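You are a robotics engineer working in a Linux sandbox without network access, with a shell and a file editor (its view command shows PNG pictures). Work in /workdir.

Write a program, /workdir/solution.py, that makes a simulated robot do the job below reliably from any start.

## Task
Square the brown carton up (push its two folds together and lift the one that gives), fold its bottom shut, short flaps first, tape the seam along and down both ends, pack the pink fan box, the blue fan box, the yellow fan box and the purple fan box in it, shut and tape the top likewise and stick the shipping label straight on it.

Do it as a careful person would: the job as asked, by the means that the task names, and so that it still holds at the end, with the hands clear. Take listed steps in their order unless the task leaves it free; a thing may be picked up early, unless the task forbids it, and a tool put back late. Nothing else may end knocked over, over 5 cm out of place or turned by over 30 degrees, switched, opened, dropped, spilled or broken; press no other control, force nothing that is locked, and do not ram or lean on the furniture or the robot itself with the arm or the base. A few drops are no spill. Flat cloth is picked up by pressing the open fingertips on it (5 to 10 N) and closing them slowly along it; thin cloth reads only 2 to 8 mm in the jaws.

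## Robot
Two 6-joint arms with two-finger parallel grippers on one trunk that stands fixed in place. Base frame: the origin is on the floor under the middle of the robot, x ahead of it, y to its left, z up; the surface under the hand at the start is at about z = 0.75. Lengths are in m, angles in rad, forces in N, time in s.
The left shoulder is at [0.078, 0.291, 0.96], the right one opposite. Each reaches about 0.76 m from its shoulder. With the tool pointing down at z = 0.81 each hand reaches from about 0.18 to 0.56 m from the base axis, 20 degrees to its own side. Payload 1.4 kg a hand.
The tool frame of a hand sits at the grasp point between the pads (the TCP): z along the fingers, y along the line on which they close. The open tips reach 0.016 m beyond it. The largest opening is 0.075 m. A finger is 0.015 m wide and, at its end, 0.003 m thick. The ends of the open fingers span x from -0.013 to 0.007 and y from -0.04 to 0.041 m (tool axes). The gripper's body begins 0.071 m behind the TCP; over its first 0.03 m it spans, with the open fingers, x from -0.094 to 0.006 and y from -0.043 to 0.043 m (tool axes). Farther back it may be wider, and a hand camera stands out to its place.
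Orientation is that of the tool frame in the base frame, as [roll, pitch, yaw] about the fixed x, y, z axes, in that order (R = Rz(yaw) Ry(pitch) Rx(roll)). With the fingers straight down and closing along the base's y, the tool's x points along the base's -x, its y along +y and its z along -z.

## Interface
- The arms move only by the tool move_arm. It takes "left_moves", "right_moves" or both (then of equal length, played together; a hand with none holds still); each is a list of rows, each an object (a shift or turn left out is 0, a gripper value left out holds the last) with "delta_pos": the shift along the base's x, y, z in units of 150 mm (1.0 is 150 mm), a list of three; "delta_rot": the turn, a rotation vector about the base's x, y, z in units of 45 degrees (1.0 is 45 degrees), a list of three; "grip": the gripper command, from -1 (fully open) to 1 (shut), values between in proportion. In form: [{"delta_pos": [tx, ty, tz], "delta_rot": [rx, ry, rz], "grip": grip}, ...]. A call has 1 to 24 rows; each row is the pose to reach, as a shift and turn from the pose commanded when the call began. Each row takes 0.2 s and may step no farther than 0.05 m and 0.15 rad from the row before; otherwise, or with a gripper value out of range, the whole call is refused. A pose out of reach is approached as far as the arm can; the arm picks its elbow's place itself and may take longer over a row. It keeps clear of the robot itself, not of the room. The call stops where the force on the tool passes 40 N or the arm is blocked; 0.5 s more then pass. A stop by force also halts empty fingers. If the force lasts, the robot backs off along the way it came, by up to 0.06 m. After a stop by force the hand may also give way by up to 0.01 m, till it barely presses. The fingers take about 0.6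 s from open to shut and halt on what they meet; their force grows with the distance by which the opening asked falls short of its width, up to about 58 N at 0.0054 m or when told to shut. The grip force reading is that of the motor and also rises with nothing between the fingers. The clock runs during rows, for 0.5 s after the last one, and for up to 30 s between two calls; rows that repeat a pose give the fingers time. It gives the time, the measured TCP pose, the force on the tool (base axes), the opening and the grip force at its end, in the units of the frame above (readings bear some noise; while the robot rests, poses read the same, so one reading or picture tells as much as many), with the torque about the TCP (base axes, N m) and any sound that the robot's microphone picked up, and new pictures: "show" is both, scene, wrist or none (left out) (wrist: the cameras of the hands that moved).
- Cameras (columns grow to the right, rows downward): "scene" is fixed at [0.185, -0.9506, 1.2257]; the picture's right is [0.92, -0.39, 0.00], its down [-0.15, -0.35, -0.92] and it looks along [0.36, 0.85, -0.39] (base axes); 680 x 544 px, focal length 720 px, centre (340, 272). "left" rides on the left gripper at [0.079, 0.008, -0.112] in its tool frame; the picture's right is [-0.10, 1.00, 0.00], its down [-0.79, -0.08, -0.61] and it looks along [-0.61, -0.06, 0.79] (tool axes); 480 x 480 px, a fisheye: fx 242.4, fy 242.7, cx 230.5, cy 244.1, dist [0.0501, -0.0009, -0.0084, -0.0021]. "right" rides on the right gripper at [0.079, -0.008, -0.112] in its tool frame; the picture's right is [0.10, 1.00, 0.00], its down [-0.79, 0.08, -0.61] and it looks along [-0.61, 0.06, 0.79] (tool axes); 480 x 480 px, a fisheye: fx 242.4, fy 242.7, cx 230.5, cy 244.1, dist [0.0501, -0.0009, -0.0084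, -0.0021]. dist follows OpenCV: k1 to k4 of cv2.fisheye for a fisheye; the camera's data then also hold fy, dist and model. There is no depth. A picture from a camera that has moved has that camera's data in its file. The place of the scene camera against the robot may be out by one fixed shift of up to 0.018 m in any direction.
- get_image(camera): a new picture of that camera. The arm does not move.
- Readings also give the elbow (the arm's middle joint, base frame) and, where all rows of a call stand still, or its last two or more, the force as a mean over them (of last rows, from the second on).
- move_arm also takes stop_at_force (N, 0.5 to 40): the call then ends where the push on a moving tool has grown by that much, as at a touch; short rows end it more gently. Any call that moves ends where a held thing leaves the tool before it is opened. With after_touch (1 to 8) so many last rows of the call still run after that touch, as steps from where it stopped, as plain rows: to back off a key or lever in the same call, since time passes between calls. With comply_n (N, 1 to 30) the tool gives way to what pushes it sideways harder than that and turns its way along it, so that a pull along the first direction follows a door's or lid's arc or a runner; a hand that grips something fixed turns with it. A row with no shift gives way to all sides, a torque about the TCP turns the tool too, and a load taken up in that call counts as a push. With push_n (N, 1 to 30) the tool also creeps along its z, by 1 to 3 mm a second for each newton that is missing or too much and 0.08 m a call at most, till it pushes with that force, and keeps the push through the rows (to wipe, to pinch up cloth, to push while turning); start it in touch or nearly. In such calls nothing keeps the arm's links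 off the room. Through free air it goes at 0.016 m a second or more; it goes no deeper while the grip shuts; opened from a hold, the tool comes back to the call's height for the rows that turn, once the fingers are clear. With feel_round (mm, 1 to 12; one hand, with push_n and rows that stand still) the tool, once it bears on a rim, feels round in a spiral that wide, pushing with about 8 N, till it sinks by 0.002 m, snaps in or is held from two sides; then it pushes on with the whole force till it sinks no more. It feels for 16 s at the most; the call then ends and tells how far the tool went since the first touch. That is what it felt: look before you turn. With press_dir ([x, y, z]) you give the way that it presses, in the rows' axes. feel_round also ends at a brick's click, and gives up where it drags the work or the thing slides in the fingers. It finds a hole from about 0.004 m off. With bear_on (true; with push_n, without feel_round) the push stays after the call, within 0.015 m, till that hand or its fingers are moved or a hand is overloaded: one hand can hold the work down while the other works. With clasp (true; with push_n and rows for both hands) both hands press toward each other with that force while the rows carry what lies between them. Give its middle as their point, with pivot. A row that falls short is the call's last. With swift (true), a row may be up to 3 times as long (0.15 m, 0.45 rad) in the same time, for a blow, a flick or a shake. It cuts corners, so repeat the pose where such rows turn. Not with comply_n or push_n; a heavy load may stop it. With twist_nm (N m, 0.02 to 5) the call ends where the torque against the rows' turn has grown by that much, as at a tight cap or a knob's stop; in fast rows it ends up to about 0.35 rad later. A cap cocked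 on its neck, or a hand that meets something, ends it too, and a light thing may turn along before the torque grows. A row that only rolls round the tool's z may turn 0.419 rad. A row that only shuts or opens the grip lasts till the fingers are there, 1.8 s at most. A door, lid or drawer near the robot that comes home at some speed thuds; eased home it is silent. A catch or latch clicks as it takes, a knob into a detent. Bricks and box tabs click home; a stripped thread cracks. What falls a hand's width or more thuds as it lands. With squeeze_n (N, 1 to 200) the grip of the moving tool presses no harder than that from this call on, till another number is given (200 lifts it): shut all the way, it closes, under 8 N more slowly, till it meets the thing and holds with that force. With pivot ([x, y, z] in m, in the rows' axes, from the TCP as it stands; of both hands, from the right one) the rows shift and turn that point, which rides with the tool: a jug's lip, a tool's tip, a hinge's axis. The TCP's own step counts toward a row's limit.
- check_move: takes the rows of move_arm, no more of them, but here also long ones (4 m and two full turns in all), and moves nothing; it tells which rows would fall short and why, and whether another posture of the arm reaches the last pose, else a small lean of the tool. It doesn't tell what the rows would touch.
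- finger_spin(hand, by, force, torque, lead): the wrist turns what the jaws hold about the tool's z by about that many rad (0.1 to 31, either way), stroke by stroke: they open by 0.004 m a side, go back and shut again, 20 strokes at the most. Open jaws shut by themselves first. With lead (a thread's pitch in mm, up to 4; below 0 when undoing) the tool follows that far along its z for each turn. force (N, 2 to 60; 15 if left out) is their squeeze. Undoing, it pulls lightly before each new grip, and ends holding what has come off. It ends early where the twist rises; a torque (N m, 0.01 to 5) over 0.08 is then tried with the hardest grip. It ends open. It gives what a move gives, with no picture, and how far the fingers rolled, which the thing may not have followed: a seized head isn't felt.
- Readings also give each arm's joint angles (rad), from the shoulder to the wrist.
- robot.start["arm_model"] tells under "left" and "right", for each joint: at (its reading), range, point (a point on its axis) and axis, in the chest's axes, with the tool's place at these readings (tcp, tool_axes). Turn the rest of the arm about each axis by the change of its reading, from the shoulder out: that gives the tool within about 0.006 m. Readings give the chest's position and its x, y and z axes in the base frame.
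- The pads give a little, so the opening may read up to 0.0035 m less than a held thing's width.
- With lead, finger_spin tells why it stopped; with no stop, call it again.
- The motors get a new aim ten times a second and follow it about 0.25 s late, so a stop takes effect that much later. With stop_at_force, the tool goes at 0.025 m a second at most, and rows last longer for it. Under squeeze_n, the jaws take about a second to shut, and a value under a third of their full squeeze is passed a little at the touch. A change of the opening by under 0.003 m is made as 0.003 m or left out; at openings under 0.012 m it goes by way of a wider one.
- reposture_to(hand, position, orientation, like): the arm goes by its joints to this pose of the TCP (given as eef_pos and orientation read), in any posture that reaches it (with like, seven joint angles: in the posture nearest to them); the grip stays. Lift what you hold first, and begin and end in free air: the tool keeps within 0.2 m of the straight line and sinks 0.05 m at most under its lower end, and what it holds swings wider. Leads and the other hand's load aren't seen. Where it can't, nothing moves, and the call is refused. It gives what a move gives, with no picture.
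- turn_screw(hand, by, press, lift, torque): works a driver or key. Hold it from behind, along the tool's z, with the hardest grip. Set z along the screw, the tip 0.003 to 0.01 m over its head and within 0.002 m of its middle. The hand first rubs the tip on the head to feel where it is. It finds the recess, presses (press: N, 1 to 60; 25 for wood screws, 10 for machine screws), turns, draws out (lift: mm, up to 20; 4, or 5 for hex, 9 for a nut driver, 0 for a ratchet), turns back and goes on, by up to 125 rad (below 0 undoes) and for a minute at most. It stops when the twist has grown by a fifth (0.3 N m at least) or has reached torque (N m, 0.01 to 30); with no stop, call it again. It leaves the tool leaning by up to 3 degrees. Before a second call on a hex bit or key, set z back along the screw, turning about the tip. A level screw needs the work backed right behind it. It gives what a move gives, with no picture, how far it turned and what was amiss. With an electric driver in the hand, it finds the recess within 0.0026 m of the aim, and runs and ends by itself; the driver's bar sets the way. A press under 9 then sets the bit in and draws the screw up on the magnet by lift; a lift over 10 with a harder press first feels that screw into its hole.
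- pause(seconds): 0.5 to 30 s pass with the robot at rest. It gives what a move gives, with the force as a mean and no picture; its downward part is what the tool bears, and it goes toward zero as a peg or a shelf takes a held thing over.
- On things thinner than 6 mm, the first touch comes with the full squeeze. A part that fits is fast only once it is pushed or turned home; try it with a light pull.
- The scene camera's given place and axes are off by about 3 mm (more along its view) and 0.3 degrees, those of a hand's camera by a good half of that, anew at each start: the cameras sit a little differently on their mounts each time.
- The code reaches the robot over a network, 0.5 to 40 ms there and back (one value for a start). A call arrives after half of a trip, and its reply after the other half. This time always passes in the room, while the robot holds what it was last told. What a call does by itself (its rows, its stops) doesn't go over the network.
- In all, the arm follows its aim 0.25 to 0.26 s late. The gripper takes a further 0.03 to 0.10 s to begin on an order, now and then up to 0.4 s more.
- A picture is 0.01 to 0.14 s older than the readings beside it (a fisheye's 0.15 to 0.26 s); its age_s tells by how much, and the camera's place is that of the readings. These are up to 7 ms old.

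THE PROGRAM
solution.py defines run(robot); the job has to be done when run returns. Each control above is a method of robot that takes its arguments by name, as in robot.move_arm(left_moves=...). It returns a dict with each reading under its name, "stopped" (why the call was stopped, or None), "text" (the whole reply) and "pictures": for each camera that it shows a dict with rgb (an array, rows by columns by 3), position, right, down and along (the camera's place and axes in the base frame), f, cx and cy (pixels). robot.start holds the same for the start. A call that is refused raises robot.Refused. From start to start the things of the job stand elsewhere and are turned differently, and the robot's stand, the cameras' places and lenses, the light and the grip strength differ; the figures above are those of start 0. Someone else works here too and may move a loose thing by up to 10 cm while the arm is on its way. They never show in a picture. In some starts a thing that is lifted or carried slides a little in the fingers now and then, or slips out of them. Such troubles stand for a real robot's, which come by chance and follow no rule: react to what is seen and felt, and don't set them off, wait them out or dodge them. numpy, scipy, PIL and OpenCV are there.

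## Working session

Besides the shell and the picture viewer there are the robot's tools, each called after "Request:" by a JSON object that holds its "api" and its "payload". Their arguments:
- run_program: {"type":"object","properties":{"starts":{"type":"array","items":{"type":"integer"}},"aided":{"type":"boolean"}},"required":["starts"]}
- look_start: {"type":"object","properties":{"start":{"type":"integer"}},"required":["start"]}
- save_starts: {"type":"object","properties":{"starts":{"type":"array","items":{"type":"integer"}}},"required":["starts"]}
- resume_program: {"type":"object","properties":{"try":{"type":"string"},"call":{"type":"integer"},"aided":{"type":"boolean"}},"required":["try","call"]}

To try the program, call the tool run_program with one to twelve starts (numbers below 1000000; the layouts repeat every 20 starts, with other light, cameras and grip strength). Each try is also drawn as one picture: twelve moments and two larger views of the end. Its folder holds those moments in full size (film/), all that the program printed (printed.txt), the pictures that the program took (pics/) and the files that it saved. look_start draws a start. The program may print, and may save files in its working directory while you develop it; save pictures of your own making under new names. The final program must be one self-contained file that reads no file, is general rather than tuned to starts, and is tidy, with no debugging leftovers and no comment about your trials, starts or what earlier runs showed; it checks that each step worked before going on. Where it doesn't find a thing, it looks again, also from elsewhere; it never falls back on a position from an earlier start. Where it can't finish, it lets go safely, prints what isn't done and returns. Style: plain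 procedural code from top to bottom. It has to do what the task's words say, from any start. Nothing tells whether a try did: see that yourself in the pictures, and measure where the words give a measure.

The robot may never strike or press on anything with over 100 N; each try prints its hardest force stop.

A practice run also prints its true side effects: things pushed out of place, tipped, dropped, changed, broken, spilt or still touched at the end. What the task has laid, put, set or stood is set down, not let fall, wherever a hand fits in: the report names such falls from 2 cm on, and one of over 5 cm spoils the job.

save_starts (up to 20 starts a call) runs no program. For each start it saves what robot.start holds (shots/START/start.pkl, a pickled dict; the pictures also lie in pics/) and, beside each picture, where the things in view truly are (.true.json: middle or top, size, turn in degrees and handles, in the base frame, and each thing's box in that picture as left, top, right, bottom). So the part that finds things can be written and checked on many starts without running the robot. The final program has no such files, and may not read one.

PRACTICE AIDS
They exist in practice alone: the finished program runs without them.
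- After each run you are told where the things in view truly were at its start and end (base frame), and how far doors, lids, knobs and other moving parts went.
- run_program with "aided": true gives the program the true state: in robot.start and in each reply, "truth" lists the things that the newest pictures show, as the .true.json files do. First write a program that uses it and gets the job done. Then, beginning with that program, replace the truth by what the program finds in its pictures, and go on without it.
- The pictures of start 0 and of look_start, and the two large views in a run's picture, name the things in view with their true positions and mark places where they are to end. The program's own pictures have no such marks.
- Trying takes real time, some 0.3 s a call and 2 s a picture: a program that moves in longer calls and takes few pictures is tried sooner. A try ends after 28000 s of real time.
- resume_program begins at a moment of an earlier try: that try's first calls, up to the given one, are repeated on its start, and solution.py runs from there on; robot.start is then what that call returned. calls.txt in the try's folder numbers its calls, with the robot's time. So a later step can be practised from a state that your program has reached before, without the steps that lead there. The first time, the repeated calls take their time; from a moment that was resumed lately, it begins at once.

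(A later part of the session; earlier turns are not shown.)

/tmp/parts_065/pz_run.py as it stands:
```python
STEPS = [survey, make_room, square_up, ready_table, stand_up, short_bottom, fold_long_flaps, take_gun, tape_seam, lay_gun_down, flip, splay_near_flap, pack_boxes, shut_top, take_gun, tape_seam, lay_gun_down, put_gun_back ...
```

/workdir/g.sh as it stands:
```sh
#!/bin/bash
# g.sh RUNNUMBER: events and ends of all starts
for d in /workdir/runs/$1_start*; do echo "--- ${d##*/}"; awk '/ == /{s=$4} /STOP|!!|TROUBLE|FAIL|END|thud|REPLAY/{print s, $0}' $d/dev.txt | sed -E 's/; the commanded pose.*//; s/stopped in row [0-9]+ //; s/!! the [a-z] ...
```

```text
truly, parts that move: brown carton left wall turns from 90 (shut) to 0 (open) degrees: 2 at the start, 2 to 135 on the way, 87.7 at the end; brown carton left bottom flap turns from 90 (shut) to 0 (open) degrees: 0 at the start, 0 to 148.5 on the way, 89.7 at the end; brown carton front bottom flap turns from 90 (shut) to 0 (open) degrees: 0 at the start, -0.6 to 90.3 on the way, 90 at the end; brown carton left top flap turns from 90 (shut) to 0 (open) degrees: 0 at the start, 0 to 97.5 on the way, 90 at the end; brown carton front top flap turns from 90 (shut) to 0 (open) degrees: 0 at the start, -105.5 to 90.3 on the way, 90.2 at the end; brown carton back wall turns from 90 (shut) to 0 (open) degrees: 178 at the start, 45 to 178 on the way, 92.3 at the end; brown carton back bottom flap turns from 90 (shut) to 0 (open) degrees: 0 at the start, -1.3 to 90.3 on the way, 90 at the end; brown carton back top flap turns from 90 (shut) to 0 (open) degrees: 0 at the start, -1.3 to 90.3 on the way, 90.2 at the end
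Trouble: there is no clear way for the right hand
Trouble: failed to find the label
Trouble: failed to find the label

start 213: the program ran to its end; ended at 1781 s after 870 calls; force stops 0; side effects: none; picture: runs/074_start213/film.png
truly, at the start (base frame, m): brown carton middle [0.343, -0.151, 0.752], turned -102.0 degrees; pink fan box middle [0.369, 0.044, 0.77], turned -9.0 degrees; brown carton inside top [0.299, -0.142, 0.838], turned -102.0 degrees; blue fan box middle [0.404, 0.143, 0.77], turned -7.0 degrees; yellow fan box middle [0.589, -0.082, 0.77], turned -64.0 degrees; purple fan box middle [0.556, 0.098, 0.77], turned 167.0 degrees; shipping label middle [0.64, -0.422, 0.825], turned -95.0 degrees; brown carton left bottom flap middle [0.262, -0.098, 0.759], turned to 0.0 degrees (shut 90.0, open 0.0); brown carton front bottom flap middle [0.251, -0.132, 0.752], turned to 0.0 degrees (shut 90.0, open 0.0); brown carton left wall middle [0.35, -0.117, 0.759], turned to 2.0 degrees (shut 90.0, open 0.0); brown carton back bottom flap middle [0.216, -0.298, 0.762], turned to 0.0 degrees (shut 90.0, open 0.0); brown carton back wall middle [0.308, -0.317, 0.762], turned to 178.0 degrees (shut 90.0, open 0.0); brown carton left top flap middle [0.438, -0.135, 0.759], turned to 0.0 degrees (shut 90.0, open 0.0); brown carton front top flap middle [0.434, -0.17, 0.752], turned to 0.0 degrees (shut 90.0, open 0.0); brown carton right bottom flap middle [0.213, -0.333, 0.755], turned to -0.0 degrees (shut 90.0, open 0.0); brown carton right wall middle [0.301, -0.352, 0.755], turned to 2.0 degrees (shut 90.0, open 0.0)
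truly, at the end (base frame, m): brown carton middle [0.344, -0.222, 0.802], turned 130.0 degrees; shipping label middle [0.602, -0.203, 0.757], turned -53.0 degrees; brown carton left top flap middle [0.457, -0.226, 0.849], turned to 90.0 degrees (shut 90.0, open 0.0); brown carton front top flap middle [0.377, -0.195, 0.853], turned to 90.2 degrees (shut 90.0, open 0.0); brown carton left wall middle [0.486, -0.258, 0.802], turned to 87.7 degrees (shut 90.0, open 0.0); red tape gun middle [0.406, -0.541, 0.779], turned 0.0 degrees; brown carton right top flap middle [0.359, -0.103, 0.849], turned to 90.1 degrees (shut 90.0, open 0.0); brown carton back top flap middle [0.44, -0.134, 0.853], turned to 90.2 degrees (shut 90.0, open 0.0); brown carton front bottom flap middle [0.377, -0.195, 0.752], turned to 90.0 degrees (shut 90.0, open 0.0); brown carton right wall middle [0.33, -0.071, 0.802], turned to 87.7 degrees (shut 90.0, open 0.0); brown carton back wall middle [0.473, -0.107, 0.802], turned to 92.3 degrees (shut 90.0, open 0.0); label feeder middle [0.666, -0.425, 0.787], turned -95.0 degrees
truly, parts that move: brown carton left bottom flap turns from 90 (shut) to 0 (open) degrees: 0 at the start, 0 to 148.5 on the way, 89.7 at the end; brown carton front bottom flap turns from 90 (shut) to 0 (open) degrees: 0 at the start, -2.6 to 90.4 on the way, 90 at the end; brown carton left wall turns from 90 (shut) to 0 (open) degrees: 2 at the start, 2 to 135 on the way, 87.7 at the end; brown carton back bottom flap turns from 90 (shut) to 0 (open) degrees: 0 at the start, -2.5 to 90.5 on the way, 90 at the end; brown carton back wall turns from 90 (shut) to 0 (open) degrees: 178 at the start, 45 to 178 on the way, 92.3 at the end; brown carton left top flap turns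 from 90 (shut) to 0 (open) degrees: 0 at the start, 0 to 97.5 on the way, 90 at the end; brown carton front top flap turns from 90 (shut) to 0 (open) degrees: 0 at the start, -107.2 to 90.3 on the way, 90.2 at the end; brown carton right bottom flap turns from 90 (shut) to 0 (open) degrees: -0 at the start, -0 to 165.9 on the way, 89.7 at the end
Trouble: there is no clear way for the right hand
Trouble: failed to find the label
Trouble: failed to move the right arm

start 214: the program ran to its end; ended at 1583 s after 828 calls; force stops 0; side effects: none; picture: runs/074_start214/film.png
truly, at the start (base frame, m): brown carton middle [0.472, -0.019, 0.752], turned -83.0 degrees; pink fan box middle [0.435, 0.195, 0.77], turned 2.0 degrees; brown carton inside top [0.428, -0.024, 0.838], turned -83.0 degrees; blue fan box middle [0.435, 0.285, 0.77], turned -3.0 degrees; yellow fan box middle [0.69, 0.085, 0.77], turned -109.0 degrees; purple fan box middle [0.594, 0.232, 0.77], turned 20.0 degrees; shipping label middle [0.73, -0.28, 0.825], turned -90.0 degrees; brown carton back bottom flap middle [0.399, -0.198, 0.762], turned to 0.0 degrees (shut 90.0, open 0.0); brown carton front bottom flap middle [0.379, -0.03, 0.752], turned to 0.0 degrees (shut 90.0, open 0.0); brown carton right bottom flap middle [0.407, -0.233, 0.755], turned to -0.0 degrees (shut 90.0, open 0.0); brown carton left bottom flap middle [0.378, 0.006, 0.759], turned to 0.0 degrees (shut 90.0, open 0.0); brown carton back wall middle [0.492, -0.187, 0.762], turned to 178.0 degrees (shut 90.0, open 0.0); brown carton right wall middle [0.496, -0.222, 0.755], turned to 2.0 degrees (shut 90.0, open 0.0); brown carton left wall middle [0.468, 0.016, 0.759], turned to 2.0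 degrees (shut 90.0, open 0.0); brown carton back top flap middle [0.585, -0.176, 0.762], turned to 0.0 degrees (shut 90.0, open 0.0); brown carton right top flap middle [0.586, -0.212, 0.755], turned to -0.0 degrees (shut 90.0, open 0.0)
truly, at the end (base frame, m): brown carton middle [0.359, -0.227, 0.802], turned 133.0 degrees; shipping label middle [0.389, -0.195, 0.855], turned -138.0 degrees; brown carton front top flap middle [0.391, -0.198, 0.853], turned to 90.2 degrees (shut 90.0, open 0.0); brown carton left top flap middle [0.473, -0.225, 0.849], turned to 89.9 degrees (shut 90.0, open 0.0); red tape gun middle [0.503, -0.426, 0.779], turned 13.0 degrees; small pink plug middle [0.375, -0.664, 0.754], turned 0.0 degrees; brown carton left wall middle [0.503, -0.255, 0.802], turned to 87.7 degrees (shut 90.0, open 0.0); small black plug middle [0.419, -0.664, 0.754], turned 0.0 degrees; brown carton front bottom flap middle [0.391, -0.198, 0.752], turned to 90.0 degrees (shut 90.0, open 0.0); small white plug middle [0.463, -0.664, 0.754], turned 0.0 degrees; brown carton right top flap middle [0.368, -0.107, 0.849], turned to 90.1 degrees (shut 90.0, open 0.0); brown carton back top flap middle [0.45, -0.134, 0.853], turned to 90.0 degrees (shut 90.0, open 0.0); small purple plug middle [0.507, -0.664, 0.754], turned 0.0 degrees; brown carton right wall middle [0.338, -0.076, 0.802], turned to 87.7 degrees (shut 90.0, open 0.0); brown carton back wall middle [0.482, -0.104, 0.802], turned to 92.3 degrees (shut 90.0, open 0.0)
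truly, parts that move: brown carton back bottom flap turns from 90 (shut) to 0 (open) degrees: 0 at the start, 0 to 90.6 on the way, 90 at the end; brown carton front bottom flap turns from 90 (shut) to 0 (open) degrees: 0 at the start, 0 to 90.4 on the way, 90 at the end; brown carton right bottom flap turns from 90 (shut) to 0 (open) degrees: -0 at the start, -0 to 167.4 on the way, 89.7 at the end; brown carton left bottom flap turns from 90 (shut) to 0 (open) degrees: 0 at the start, 0 to 143.6 on the way, 89.7 at the end; brown carton back wall turns from 90 (shut) to 0 (open) degrees: 178 at the start, 45.8 to 178 on the way, 92.3 at the end; brown carton right wall turns from 90 (shut) to 0 (open) degrees: 2 at the start, 2 to 134.2 on the way, 87.7 at the end; brown carton left wall turns from 90 (shut) to 0 (open) degrees: 2 at the start, 2 to 134.2 on the way, 87.7 at the end; brown carton back top flap turns from 90 (shut) to 0 (open) degrees: 0 at the start, -0.7 to 90.3 on the way, 90 at the end

start 216: the program ran to its end; ended at 1799 s after 896 calls; force stops 0; side effects: none; picture: runs/074_start216/film.png
truly, at the start (base frame, m): brown carton middle [0.392, -0.031, 0.752], turned -96.0 degrees; pink fan box middle [0.234, 0.123, 0.77], turned 5.0 degrees; brown carton inside top [0.348, -0.026, 0.838], turned -96.0 degrees; blue fan box middle [0.281, 0.212, 0.77], turned 10.0 degrees; yellow fan box middle [0.47, 0.161, 0.77], turned -6.0 degrees; purple fan box middle [0.513, 0.243, 0.77], turned -8.0 degrees; shipping label middle [0.605, -0.374, 0.825], turned -66.0 degrees; brown carton back bottom flap middle [0.281, -0.19, 0.762], turned to 0.0 degrees (shut 90.0, open 0.0); brown carton front bottom flap middle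 [0.299, -0.021, 0.752], turned to 0.0 degrees (shut 90.0, open 0.0); brown carton left bottom flap middle [0.306, 0.014, 0.759], turned to 0.0 degrees (shut 90.0, open 0.0); brown carton right bottom flap middle [0.282, -0.225, 0.755], turned to -0.0 degrees (shut 90.0, open 0.0); brown carton back wall middle [0.375, -0.2, 0.762], turned to 178.0 degrees (shut 90.0, open 0.0); brown carton left wall middle [0.396, 0.004, 0.759], turned to 2.0 degrees (shut 90.0, open 0.0); brown carton right wall middle [0.371, -0.235, 0.755], turned to 2.0 degrees (shut 90.0, open 0.0); brown carton back top flap middle [0.468, -0.209, 0.762], turned to 0.0 degrees (shut 90.0, open 0.0); brown carton front top flap middle [0.485, -0.04, 0.752], turned to 0.0 degrees (shut 90.0, open 0.0)
truly, at the end (base frame, m): brown carton middle [0.311, -0.215, 0.802], turned 122.0 degrees; brown carton inside top [0.385, -0.169, 0.758], turned 122.0 degrees; shipping label middle [0.415, -0.145, 0.855], turned 32.0 degrees; red tape gun middle [0.349, -0.458, 0.779], turned 13.0 degrees; brown carton left top flap middle [0.423, -0.234, 0.849], turned to 89.8 degrees (shut 90.0, open 0.0); brown carton front top flap middle [0.348, -0.192, 0.853], turned to 90.1 degrees (shut 90.0, open 0.0); brown carton left wall middle [0.447, -0.27, 0.802], turned to 87.7 degrees (shut 90.0, open 0.0); small black plug middle [0.269, -0.714, 0.754], turned 0.0 degrees; brown carton front bottom flap middle [0.348, -0.192, 0.752], turned to 90.0 degrees (shut 90.0, open 0.0); small white plug middle [0.313, -0.714, 0.754], turned 0.0 degrees; small pink plug middle [0.225, -0.714, 0.754], turned 0.0 degrees; brown carton back top flap middle [0.418, -0.14, 0.853], turned to 90.1 degrees (shut 90.0, open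 0.0); small purple plug middle [0.357, -0.714, 0.754], turned 0.0 degrees; brown carton right top flap middle [0.343, -0.098, 0.849], turned to 90.3 degrees (shut 90.0, open 0.0); white test fan middle [0.498, -0.71, 0.804], turned -180.0 degrees; label feeder middle [0.629, -0.364, 0.787], turned -66.0 degrees
truly, parts that move: brown carton back bottom flap turns from 90 (shut) to 0 (open) degrees: 0 at the start, -1.8 to 90.4 on the way, 90 at the end; brown carton front bottom flap turns from 90 (shut) to 0 (open) degrees: 0 at the start, -1.6 to 90.3 on the way, 90 at the end; brown carton left bottom flap turns from 90 (shut) to 0 (open) degrees: 0 at the start, 0 to 148.4 on the way, 89.7 at the end; brown carton right bottom flap turns from 90 (shut) to 0 (open) degrees: -0 at the start, -0 to 156.8 on the way, 89.7 at the end; brown carton back wall turns from 90 (shut) to 0 (open) degrees: 178 at the start, 45 to 178 on the way, 92.3 at the end; brown carton left wall turns from 90 (shut) to 0 (open) degrees: 2 at the start, 2 to 135 on the way, 87.7 at the end; brown carton right wall turns from 90 (shut) to 0 (open) degrees: 2 at the start, 2 to 135 on the way, 87.7 at the end; brown carton back top flap turns from 90 (shut) to 0 (open) degrees: 0 at the start, -0.5 to 90.3 on the way, 90.1 at the end
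Trouble: there is no room to reach the pink box

start 218: the program ran to its end; ended at 1555 s after 798 calls; force stops 0; side effects: ec label is still touched; picture: runs/074_start218/film.png
truly, at the start (base frame, m): brown carton middle [0.504, -0.059, 0.752], turned -98.0 degrees; pink fan box middle [0.441, 0.166, 0.77], turned -164.0 degrees; brown carton inside top [0.46, -0.053, 0.838], turned -98.0 degrees; blue fan box middle [0.393, 0.29, 0.77], turned -27.0 degrees; yellow fan box middle [0.643, 0.158, 0.77], turned -1.0 degrees; purple fan box middle [0.604, 0.262, 0.77], turned -163.0 degrees; shipping label middle [0.75, -0.229, 0.825], turned -98.0 degrees; brown carton right bottom flap middle [0.388, -0.25, 0.755], turned to -0.0 degrees (shut 90.0, open 0.0); small pink plug middle [0.375, -0.664, 0.754], turned 0.0 degrees; brown carton back bottom flap middle [0.389, -0.215, 0.762], turned to 0.0 degrees (shut 90.0, open 0.0); red tape gun middle [0.536, -0.463, 0.779], turned 27.0 degrees; small black plug middle [0.419, -0.664, 0.754], turned 0.0 degrees; brown carton right wall middle [0.477, -0.263, 0.755], turned to 2.0 degrees (shut 90.0, open 0.0); small white plug middle [0.463, -0.664, 0.754], turned 0.0 degrees; brown carton back wall middle [0.482, -0.228, 0.762], turned to 178.0 degrees (shut 90.0, open 0.0); small purple plug middle [0.507, -0.664, 0.754], turned 0.0 degrees
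truly, at the end (base frame, m): brown carton middle [0.363, -0.224, 0.802], turned 130.0 degrees; shipping label middle [0.466, -0.476, 0.954], turned -171.0 degrees; brown carton right top flap middle [0.378, -0.105, 0.849], turned to 90.2 degrees (shut 90.0, open 0.0); red tape gun middle [0.531, -0.468, 0.779], turned 29.0 degrees; brown carton back top flap middle [0.459, -0.136, 0.853], turned to 90.2 degrees (shut 90.0, open 0.0); brown carton right wall middle [0.349, -0.073, 0.802], turned to 87.7 degrees (shut 90.0, open 0.0); brown carton left top flap middle [0.477, -0.227, 0.849], turned to 90.0 degrees (shut 90.0, open 0.0); brown carton left wall middle [0.506, -0.259, 0.802], turned to 87.7 degrees (shut 90.0, open 0.0); brown carton front top flap middle [0.396, -0.197, 0.853], turned to 90.1 degrees (shut 90.0, open 0.0); brown carton back wall middle [0.492, -0.108, 0.802], turned to 92.3 degrees (shut 90.0, open 0.0); small white plug middle [0.463, -0.664, 0.754], turned 0.0 degrees; small purple plug middle [0.507, -0.664, 0.754], turned 0.0 degrees; white test fan middle [0.648, -0.66, 0.804], turned -180.0 degrees; brown carton front bottom flap middle [0.396, -0.197, 0.752], turned to 90.0 degrees (shut 90.0, open 0.0); pink test fan middle [0.648, -0.736, 0.804], turned -180.0 degrees; label feeder middle [0.776, -0.233, 0.787], turned -98.0 degrees
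truly, parts that move: brown carton right bottom flap turns from 90 (shut) to 0 (open) degrees: -0 at the start, -0 to 166.4 on the way, 89.7 at the end; brown carton back bottom flap turns from 90 (shut) to 0 (open) degrees: 0 at the start, 0 to 90.5 on the way, 90 at the end; brown carton right wall turns from 90 (shut) to 0 (open) degrees: 2 at the start, 2 to 135 on the way, 87.7 at the end; brown carton back wall turns from 90 (shut) to 0 (open) degrees: 178 at the start, 45 to 178 on the way, 92.3 at the end; brown carton left bottom flap turns from 90 (shut) to 0 (open) degrees: 0 at the start, 0 to 145.7 on the way, 89.7 at the end; brown carton left wall turns from 90 (shut) to 0 (open) degrees: 2 at the start, 2 to 135 on the way, 87.7 at the end; brown carton left top flap turns from 90 (shut) to 0 (open) degrees: 0 at the start, 0 to 97.5 on the way, 90 at the end; brown carton back top flap turns from 90 (shut) to 0 (open) degrees: 0 at the start, -0.7 to 90.3 on the way, 90.2 at the end
Trouble: there is no clear way for the right hand
Trouble: failed to find the label
Trouble: failed to find the label

start 211: the program ran to its end; ended at 2115 s after 1068 calls; force stops 0; side effects: none; picture: runs/074_start211/film.png
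truly, at the start (base frame, m): brown carton middle [0.409, 0.025, 0.752], turned -57.0 degrees; pink fan box middle [0.342, 0.241, 0.77], turned 30.0 degrees; brown carton inside top [0.371, 0.001, 0.838], turned -57.0 degrees; blue fan box middle [0.366, 0.363, 0.77], turned -3.0 degrees; yellow fan box middle [0.633, 0.202, 0.77], turned -143.0 degrees; purple fan box middle [0.509, 0.319, 0.77], turned 3.0 degrees; shipping label middle [0.743, -0.209, 0.825], turned -74.0 degrees; brown carton left bottom flap middle [0.314, 0.006, 0.759], turned to 0.0 degrees (shut 90.0, open 0.0); brown carton front bottom flap middle [0.33, -0.026, 0.752], turned to 0.0 degrees (shut 90.0, open 0.0); brown carton left wall middle [0.39, 0.055, 0.759], turned to 2.0 degrees (shut 90.0, open 0.0); brown carton back bottom flap middle [0.422, -0.169, 0.762], turned to 0.0 degrees (shut 90.0, open 0.0); brown carton left top flap middle [0.466, 0.103, 0.759], turned to 0.0 degrees (shut 90.0, open 0.0); brown carton front top flap middle [0.488, 0.076, 0.752], turned to 0.0 degrees (shut 90.0, open 0.0); brown carton back wall middle [0.501, -0.118, 0.762], turned to 178.0 degrees (shut 90.0, open 0.0); brown carton back top flap middle [0.58, -0.067, 0.762], turned to 0.0 degrees (shut 90.0, open 0.0); red tape gun middle [0.468, -0.391, 0.779], turned 24.0 degrees
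truly, at the end (base frame, m): brown carton middle [0.344, -0.221, 0.802], turned 129.0 degrees; shipping label middle [0.436, -0.371, 0.916], turned -116.0 degrees; brown carton left top flap middle [0.458, -0.226, 0.849], turned to 90.0 degrees (shut 90.0, open 0.0); red tape gun middle [0.474, -0.394, 0.779], turned 26.0 degrees; brown carton left wall middle [0.486, -0.259, 0.802], turned to 87.7 degrees (shut 90.0, open 0.0); brown carton front top flap middle [0.378, -0.194, 0.853], turned to 90.2 degrees (shut 90.0, open 0.0); brown carton back top flap middle [0.441, -0.134, 0.853], turned to 90.3 degrees (shut 90.0, open 0.0); brown carton right top flap middle [0.361, -0.102, 0.849], turned to 90.1 degrees (shut 90.0, open 0.0); brown carton right wall middle [0.333, -0.069, 0.802], turned to 87.7 degrees (shut 90.0, open 0.0); brown carton back wall middle [0.475, -0.107, 0.802], turned to 92.3 degrees (shut 90.0, open 0.0); brown carton back bottom flap middle [0.441, -0.134, 0.752], turned to 90.0 degrees (shut 90.0, open 0.0); small purple plug middle [0.457, -0.614, 0.754], turned 0.0 degrees; small pink plug middle [0.325, -0.614, 0.754], turned 0.0 degrees; white test fan middle [0.598, -0.61, 0.804], turned -180.0 degrees; pink test fan middle [0.598, -0.686, 0.804], turned -180.0 degrees; label feeder middle [0.768, -0.202, 0.787], turned -74.0 degrees
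truly, parts that move: brown carton left bottom flap turns from 90 (shut) to 0 (open) degrees: 0 at the start, 0 to 148.2 on the way, 89.7 at the end; brown carton front bottom flap turns from 90 (shut) to 0 (open) degrees: 0 at the start, -3.4 to 90.3 on the way, 90 at the end; brown carton left wall turns from 90 (shut) to 0 (open) degrees: 2 at the start, 2 to 133.6 on the way, 87.7 at the end; brown carton back bottom flap turns from 90 (shut) to 0 (open) degrees: 0 at the start, -3.4 to 90.4 on the way, 90 at the end; brown carton left top flap turns from 90 (shut) to 0 (open) degrees: 0 at the start, 0 to 97.4 on the way, 90 at the end; brown carton front top flap turns from 90 (shut) to 0 (open) degrees: 0 at the start, -108.1 to 90.3 on the way, 90.2 at the end; brown carton back wall turns from 90 (shut) to 0 (open) degrees: 178 at the start, 46.4 to 178 on the way, 92.3 at the end; brown carton back top flap turns from 90 (shut) to 0 (open) degrees: 0 at the start, -0.9 to 90.3 on the way, 90.3 at the end
Trouble: the tape does not cover the seam
Trouble: there is no clear way for the right hand
Trouble: failed to find the label
Trouble: failed to find the label

start 210: the program ran to its end; ended at 1601 s after 796 calls; force stops 0; side effects: none; picture: runs/074_start210/film.png
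truly, at the start (base frame, m): brown carton middle [0.421, -0.031, 0.752], turned -96.0 degrees; pink fan box middle [0.337, 0.195, 0.77], turned 4.0 degrees; brown carton inside top [0.376, -0.026, 0.838], turned -96.0 degrees; blue fan box middle [0.51, 0.237, 0.77], turned 23.0 degrees; yellow fan box middle [0.634, 0.054, 0.77], turned -28.0 degrees; purple fan box middle [0.65, 0.192, 0.77], turned 79.0 degrees; shipping label middle [0.716, -0.307, 0.825], turned -120.0 degrees; brown carton back bottom flap middle [0.311, -0.191, 0.762], turned to 0.0 degrees (shut 90.0, open 0.0); brown carton front bottom flap middle [0.327, -0.022, 0.752], turned to 0.0 degrees (shut 90.0, open 0.0); brown carton left bottom flap middle [0.335, 0.013, 0.759], turned to 0.0 degrees (shut 90.0, open 0.0); brown carton right bottom flap middle [0.311, -0.226, 0.755], turned to -0.0 degrees (shut 90.0, open 0.0); brown carton back wall middle [0.404, -0.2, 0.762], turned to 178.0 degrees (shut 90.0, open 0.0); brown carton left wall middle [0.424, 0.004, 0.759], turned to 2.0 degrees (shut 90.0, open 0.0); brown carton right wall middle [0.4, -0.235, 0.755], turned to 2.0 degrees (shut 90.0, open 0.0); brown carton back top flap middle [0.497, -0.209, 0.762], turned to 0.0 degrees (shut 90.0, open 0.0); brown carton front top flap middle [0.514, -0.04, 0.752], turned to 0.0 degrees (shut 90.0, open 0.0)
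truly, at the end (base frame, m): brown carton middle [0.32, -0.22, 0.802], turned 129.0 degrees; shipping label middle [0.375, -0.279, 0.935], turned -142.0 degrees; brown carton front top flap middle [0.354, -0.193, 0.853], turned to 90.1 degrees (shut 90.0, open 0.0); brown carton left top flap middle [0.434, -0.225, 0.849], turned to 90.0 degrees (shut 90.0, open 0.0); brown carton back top flap middle [0.418, -0.133, 0.853], turned to 90.3 degrees (shut 90.0, open 0.0); brown carton left wall middle [0.462, -0.258, 0.802], turned to 87.7 degrees (shut 90.0, open 0.0); brown carton right top flap middle [0.338, -0.101, 0.848], turned to 91.0 degrees (shut 90.0, open 0.0); brown carton front bottom flap middle [0.354, -0.193, 0.752], turned to 90.0 degrees (shut 90.0, open 0.0); brown carton back wall middle [0.451, -0.106, 0.802], turned to 92.3 degrees (shut 90.0, open 0.0); brown carton right wall middle [0.309, -0.068, 0.802], turned to 87.7 degrees (shut 90.0, open 0.0); red tape gun middle [0.476, -0.439, 0.779], turned -1.0 degrees; label feeder middle [0.739, -0.32, 0.787], turned -120.0 degrees
truly, parts that move: brown carton back bottom flap turns from 90 (shut) to 0 (open) degrees: 0 at the start, -2.7 to 90.5 on the way, 90 at the end; brown carton front bottom flap turns from 90 (shut) to 0 (open) degrees: 0 at the start, -2.7 to 90.3 on the way, 90 at the end; brown carton left bottom flap turns from 90 (shut) to 0 (open) degrees: 0 at the start, 0 to 148.8 on the way, 89.7 at the end; brown carton right bottom flap turns from 90 (shut) to 0 (open) degrees: -0 at the start, -0 to 162.5 on the way, 89.7 at the end; brown carton back wall turns from 90 (shut) to 0 (open) degrees: 178 at the start, 45.8 to 178 on the way, 92.3 at the end; brown carton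 left wall turns from 90 (shut) to 0 (open) degrees: 2 at the start, 2 to 134.2 on the way, 87.7 at the end; brown carton right wall turns from 90 (shut) to 0 (open) degrees: 2 at the start, 2 to 134.2 on the way, 87.7 at the end; brown carton back top flap turns from 90 (shut) to 0 (open) degrees: 0 at the start, -0.6 to 90.3 on the way, 90.3 at the end
Trouble: there is no clear way for the right hand
Trouble: failed to find the label
Trouble: failed to find the label
```

```bash
cd /workdir; ./g.sh 074 | cut -c1-220 | head -150
```

```text
--- 074_start200
seal #637 STOP (right hand): the held thing left the tool
seal #643 TROUBLE there is no room to move the gun seal:1893 take_gun:1773 ready_gun:1752 parking_spot:1739
seal #670 TROUBLE failed to find the gun let_go:2293 find_loose_things:1076 find_again:1064
seal #704 TROUBLE there is no room to move the gun seal:1893 take_gun:1773 ready_gun:1752 parking_spot:1739
seal #754 TROUBLE there is no room to move the gun seal:1893 take_gun:1773 ready_gun:1752 parking_spot:1739
seal #782 TROUBLE failed to find the gun let_go:2293 find_loose_things:1076 find_again:1064
seal #782 FAIL
seal #782 END t=1582
--- 074_start201
pack_boxes #587 heard thud
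pack_boxes #606 STOP (right hand): the held thing left the tool
pack_boxes #606 heard thud
lay_label #888 TROUBLE there is no clear way for the right hand lay_label:2226 take_label:2215 travel:473 route:464
lay_label #923 TROUBLE failed to find the label lay_label:2226 take_label:2201 find_again:1064
lay_label #956 TROUBLE failed to find the label lay_label:2226 take_label:2201 find_again:1064
lay_label #975 FAIL
lay_label #975 END t=1864
--- 074_start202
lay_label #839 !! right hand o e arm can: row 7 (row 7: the arm would meet the other arm; short by 0.006 m and 0.087 rad)
lay_label #841 !! right hand o e arm can: row 2 (row 2: the arm would meet the other arm; short by 0.006 m and 0.087 rad)
lay_label #842 TROUBLE failed to move the right arm lay_label:2226 take_label:2215 travel:472
lay_label #845 !! left hand ou the arm can: row 9 (row 9: the arm would meet the other arm; short by 0.007 m and 0.0 rad)
lay_label #866 TROUBLE there is no room to handle the label lay_label:2226 take_label:2202
lay_label #889 TROUBLE there is no room to handle the label lay_label:2226 take_label:2202
lay_label #908 FAIL
lay_label #908 END t=1871
--- 074_start204
lay_label #778 TROUBLE there is no clear way for the right hand lay_label:2226 take_label:2215 travel:473 route:464
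lay_label #813 TROUBLE failed to find the label lay_label:2226 take_label:2201 find_again:1064
lay_label #846 TROUBLE failed to find the label lay_label:2226 take_label:2201 find_again:1064
lay_label #863 FAIL
lay_label #863 END t=1713
--- 074_start207
lay_label #690 !! SLOW 210
lay_label #691 !! SLOW 98
smooth_label #742 END t=1503
--- 074_start209
lay_label #727 TROUBLE there is no clear way for the right hand lay_label:2226 take_label:2215 travel:473 route:464
lay_label #762 TROUBLE failed to find the label lay_label:2226 take_label:2201 find_again:1064
lay_label #796 TROUBLE failed to find the label lay_label:2226 take_label:2201 find_again:1064
lay_label #815 FAIL
lay_label #815 END t=1645
--- 074_start210
lay_label #711 TROUBLE there is no clear way for the right hand lay_label:2226 take_label:2215 travel:473 route:464
lay_label #745 TROUBLE failed to find the label lay_label:2226 take_label:2201 find_again:1064
lay_label #779 TROUBLE failed to find the label lay_label:2226 take_label:2201 find_again:1064
lay_label #796 FAIL
lay_label #796 END t=1601
--- 074_start211
pack_boxes #631 STOP (right hand): the held thing left the tool
seal #828 TROUBLE the tape does not cover the seam seal:1896 check_tape:1877
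seal #920 STOP (right hand): the arm was blocked
lay_label #980 TROUBLE there is no clear way for the right hand lay_label:2226 take_label:2215 travel:473 route:464
lay_label #1015 TROUBLE failed to find the label lay_label:2226 take_label:2201 find_again:1064
lay_label #1049 TROUBLE failed to find the label lay_label:2226 take_label:2201 find_again:1064
lay_label #1068 FAIL
lay_label #1068 END t=2115
--- 074_start213
lay_label #843 !! right hand o e arm can: row 2 (row 2: the arm would meet the other arm; short by 0.017 m and 0.087 rad)
lay_label #845 !! right hand o he arm can: row 2 (row 2: the arm would meet the other arm; short by 0.015 m and 0.07 rad)
lay_label #847 !! right hand o e arm can: row 2 (row 2: the arm would meet the other arm; short by 0.016 m and 0.087 rad)
lay_label #848 TROUBLE failed to move the right arm lay_label:2226 take_label:2215 travel:472
lay_label #851 !! left hand ou the arm can: row 1 (row 1: the arm would meet the other arm; short by 0.005 m and 0.0 rad)
lay_label #855 !! right hand o the arm can: row 2 (row 2: the arm would meet the other arm; short by 0.011 m and 0.0 rad)
lay_label #870 FAIL
lay_label #870 END t=1781
--- 074_start214
smooth_label #828 END t=1583
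--- 074_start216
pack_boxes #432 TROUBLE there is no room to reach the pink box pack_boxes:2098 pack:2079 shift_box:2005
pack_boxes #501 STOP (left hand): the held thing left the tool
smooth_label #896 END t=1799
--- 074_start218
lay_label #710 TROUBLE there is no clear way for the right hand lay_label:2226 take_label:2215 travel:473 route:464
lay_label #745 TROUBLE failed to find the label lay_label:2226 take_label:2201 find_again:1064
lay_label #779 TROUBLE failed to find the label lay_label:2226 take_label:2201 find_again:1064
lay_label #798 FAIL
lay_label #798 END t=1555
```

```bash
cd /workdir; cat parts/pa_label.py parts/pz_run.py; wc parts/*.py
```

```text
# ---------------------------------------------------------------- the label

PINCH = .015
DROOP = 17
LABEL_BALLS = np.array([(*(Ry(DROOP) @ [x, y, 0] - [.04, 0, 0]), .012) for x in (0, .03, .06, .09) for y in (-.03, 0, .03)])


def label_grip(at, R, slant, side, lean, back=0., up=0.):
    """Fingers above and below the near end of a label, coming in at a slant and bending that end up by a lean."""
    return at + R @ [PINCH - LABEL[0] / 2 - back, -.02 * sin(slant), up], R @ Ry(lean) @ Rz(slant) @ Ry(90) @ Rz(90 * side)


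def laying_options(grip):
    """Ways to lay the label along the seam, in the middle of a long flap."""
    carton, blocks = things['carton'], obstacles('label') + things['label'].blocks[:1]
    for flap, way, lean in product((-1, 1), (-1, 1), range(20, 51, 5)):
        spot = carton.at + carton.R @ [flap * .041, 0, HINGE[FAR] + .002], carton.R @ Rz(90 * way)
        steps = ((lean - 15, 0, .1), (lean - 15, -lean / 4000, .097 * sin(lean)), (lean - 8, -lean / 10000, lean / 1100),
                 (lean, 0, .008), (lean, 0, .012), (lean, .04, .02))
        yield option('right', [label_grip(*spot, *grip, *step) for step in steps], blocks, .002, spot=spot, lean=lean,
                     bonus=-lean / 1000)


def peeling_options(label):
    """Ways to take the label that also let the hand lay it."""
    others = obstacles('label')
    for grip in product(range(-45, 46, 15), (1, -1)):
        for lay, lean in product(ranked(laying_options(grip))[:1], range(0, 51, 5)):
            poses = [label_grip(label.at, label.R, *grip, lean, back * cos(lean / 2), back * sin(lean / 2) + .002) for back in (.03, 0)]
            pick = option('right', poses, others + label.blocks[:1], .04, lean=lean, grip=grip)
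            if pick.room > 0:
                pick.room = min(pick.room, lay.room, .004)
                pick.bonus = lay.bonus - lean / 1000 - abs(grip[0]) / 3000 + min(*gap_to_blocks(pick.balls, others), .02)
                yield pick


def see_label(at, R, views):
    """How far a label that is about at this pose is turned from it, or None if there is none."""
    x, match = fit(lambda x: [solid(block(at + [x[0], x[1], 0], Rz(x[2]) @ R, LABEL))], [NONE], [.004, .004, 4],
                   views, [whiteness(view) for view in views], vec(.02, .02, 20))
    keep('label', views, (at, R)); say('label', I(x * [1000, 1000, 1]), '%.2f' % match, *[I(DEV.T['shipping label'][k], f) for k, f in (('centre', 1000), ('yaw', 1), ('tilt', 1), ('foot_top_z', 1000)) if 'shipping label' in DEV.T])  # dev
    return x[2] if match > .5 else None


def take_label():
    """Peels the label off its feeder and brings it over the carton."""
    for _ in attempts('take the label', 4):
        rest('left')
        look('right', corners_of(things['label'].blocks[1]), (), 70)
        label = find_again('label', 'right')
        pick = best_of(peeling_options(label), 'handle the label')
        travel('right', pick.poses[0], opening=.04)
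        settle('right')
        move(.008, right=pick.poses[1])
        settle('right')
        set_jaws(squeeze=20, right=0)
        move(.006, right=label_grip(label.at, label.R, *pick.grip, pick.lean, .01, .1))
        grasp = label_grip(NONE, np.eye(3), *pick.grip, 0)
        arms['right'].load = load_of(grasp, LABEL_BALLS, 0, NONE, -.001)
        planned = ranked(laying_options(pick.grip))
        carton_shows()
        lay = (ranked(laying_options(pick.grip)) + planned)[0]
        say('plan', pick.grip, pick.lean, lay.lean, I(lay.spot[0], 1000), I(lay.spot[0] - planned[0].spot[0], 1000), I(gap_to_blocks(pick.balls, obstacles('label')), 1000))  # dev
        travel('right', lay.poses[0], step=.02)
        settle('right')
        R = lay.spot[1] @ Ry(lay.lean - 15 + DROOP)
        at = lay.poses[0][0] - R @ grasp[0]
        if see_label(at, R, look('left', corners_of(block(at, R, LABEL)), (), 55)) is not None:
            return lay
        arms['right'].load = None


def lay_label():
    """Lays the label down from its far end on, and draws the fingers out from under its near end."""
    lay = take_label()
    rest('left')
    move(.008, right=lay.poses[1])
    move(.004, right=lay.poses[2:4])
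    arms['right'].load, link.label_spot, link.rows_per_call = None, lay.spot, 10
    move(grip={'right': .013}, hold=3, right=lay.poses[4])
    move(.004, right=lay.poses[5])


def smooth_label():
    """Presses the whole label down with the fingertips, and looks whether it sits straight."""
    at, R = link.label_spot
    spots = [at + R @ [x, 0, 0] for x in np.linspace(.05, -.05, 9)]
    dabs = best_of((option('right', [(spot, R @ Ry(lean) @ Rz(turn) @ DOWN) for spot in spots], obstacles('carton'), .05,
                           bonus=-abs(lean) / 1000) for lean, turn in product((0, -10, 10, -20, 20), (0, 180))),
                   'smooth the label').poses
    travel('right', shifted(dabs[0], .03 * UP), opening=.015)
    settle('right')
    for opening in (.015, .05):
        move(grip={'right': opening}, hold=2, right=shifted(dabs[0], .015 * UP))
        for dab in dabs:
            move(.012, hold=1, right=[shifted(dab, .012 * UP), dab, (*dab, -12 * UP)])
            move(.02, right=shifted(dab, .012 * UP))
    move(right=shifted(dabs[-1], .05 * UP))
    askew = see_label(at, R, look_around(corners_of(block(at, R, LABEL)), 70))
    note('labelled')  # dev
    rest(*HANDS)
    if askew is None or abs(askew) > 8:
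        raise Stuck('the label does not sit straight on the carton')


# ---------------------------------------------------------------- the job

STEPS = (('find the things', survey),
         ('make room on the table', make_room),
         ('square the carton up', square_up),
         ('lay the tape gun ready', ready_table),
         ('stand the carton on its head', stand_up),
         ('fold the short bottom flaps', short_bottom),
         ('fold the long bottom flaps', fold_long_flaps),
         ('tape the bottom', seal),
         ('turn the carton upright', flip),
         ('open its top wide', splay_near_flap),
         ('pack the fan boxes', pack_boxes),
         ('shut the top', shut_top),
         ('tape the top', seal),
         ('put the tape gun back', put_gun_back),
         ('lay the label on', lay_label),
         ('smooth the label down', smooth_label))


def let_go():
    """Eases both hands off, sets down what they hold, takes them clear and looks how things stand."""
    for hand in HANDS:
        p, R = pose(hand)
        move(.01, **{hand: (p, R)})
        if not arms[hand].taken:
            arms[hand].load = None
            set_jaws(**{hand: max(jaws(hand), .02)})
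        way = [(p - .02 * R[:, 2] + height * UP, R) for height in (.02, .05, .08)]
        move(.01, **{hand: way[:1] + [at for at in way[1:] if option(hand, [at], []).room > 0]})
    for hand in HANDS:
        if arms[hand].taken:
            put_back(hand)
        rest(hand)
    if opened():
        see_carton(flaps=[side for side, angle in enumerate(things['carton'].upper) if side in (FAR, NEAR) or angle < 85])
    find_loose_things()


def succeeds(step):
    try:
        step()
    except (Stuck, link.robot.Refused) as trouble:
        print('Trouble:', trouble)
        say('TROUBLE', trouble, where(trouble))  # dev
        return False
    return True


def carry_out(step):
    for _ in range(3):
        if succeeds(step):
            return True
        succeeds(let_go)
    return False


def run(robot):
    connect(robot)
    undone = [what for what, _ in STEPS]
    for what, step in STEPS:
        if carry_out(step):
            undone.remove(what)
        elif step is not put_gun_back:
            break
    print('Not done: ' + ', '.join(undone) if undone else 'The carton is packed, taped and labelled.')
    64    553   4461 parts/dev.py
    97    295   2226 parts/p0_head.py
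   437   2768  20370 parts/p1_arm.py
   145    994   7901 parts/p2_cam.py
   189   1187   9509 parts/p3_see.py
   330   1865  14583 parts/p4_things.py
   177   1111   8652 parts/p5_carton.py
   147    914   7397 parts/p6_clasp.py
   170   1056   8519 parts/p7_flaps.py
   219   1359  10372 parts/p8_tape.py
   238   1276  10360 parts/p9_pack.py
   105    693   5496 parts/pa_label.py
    68    263   2270 parts/pz_run.py
  2386  14334 112116 total
```

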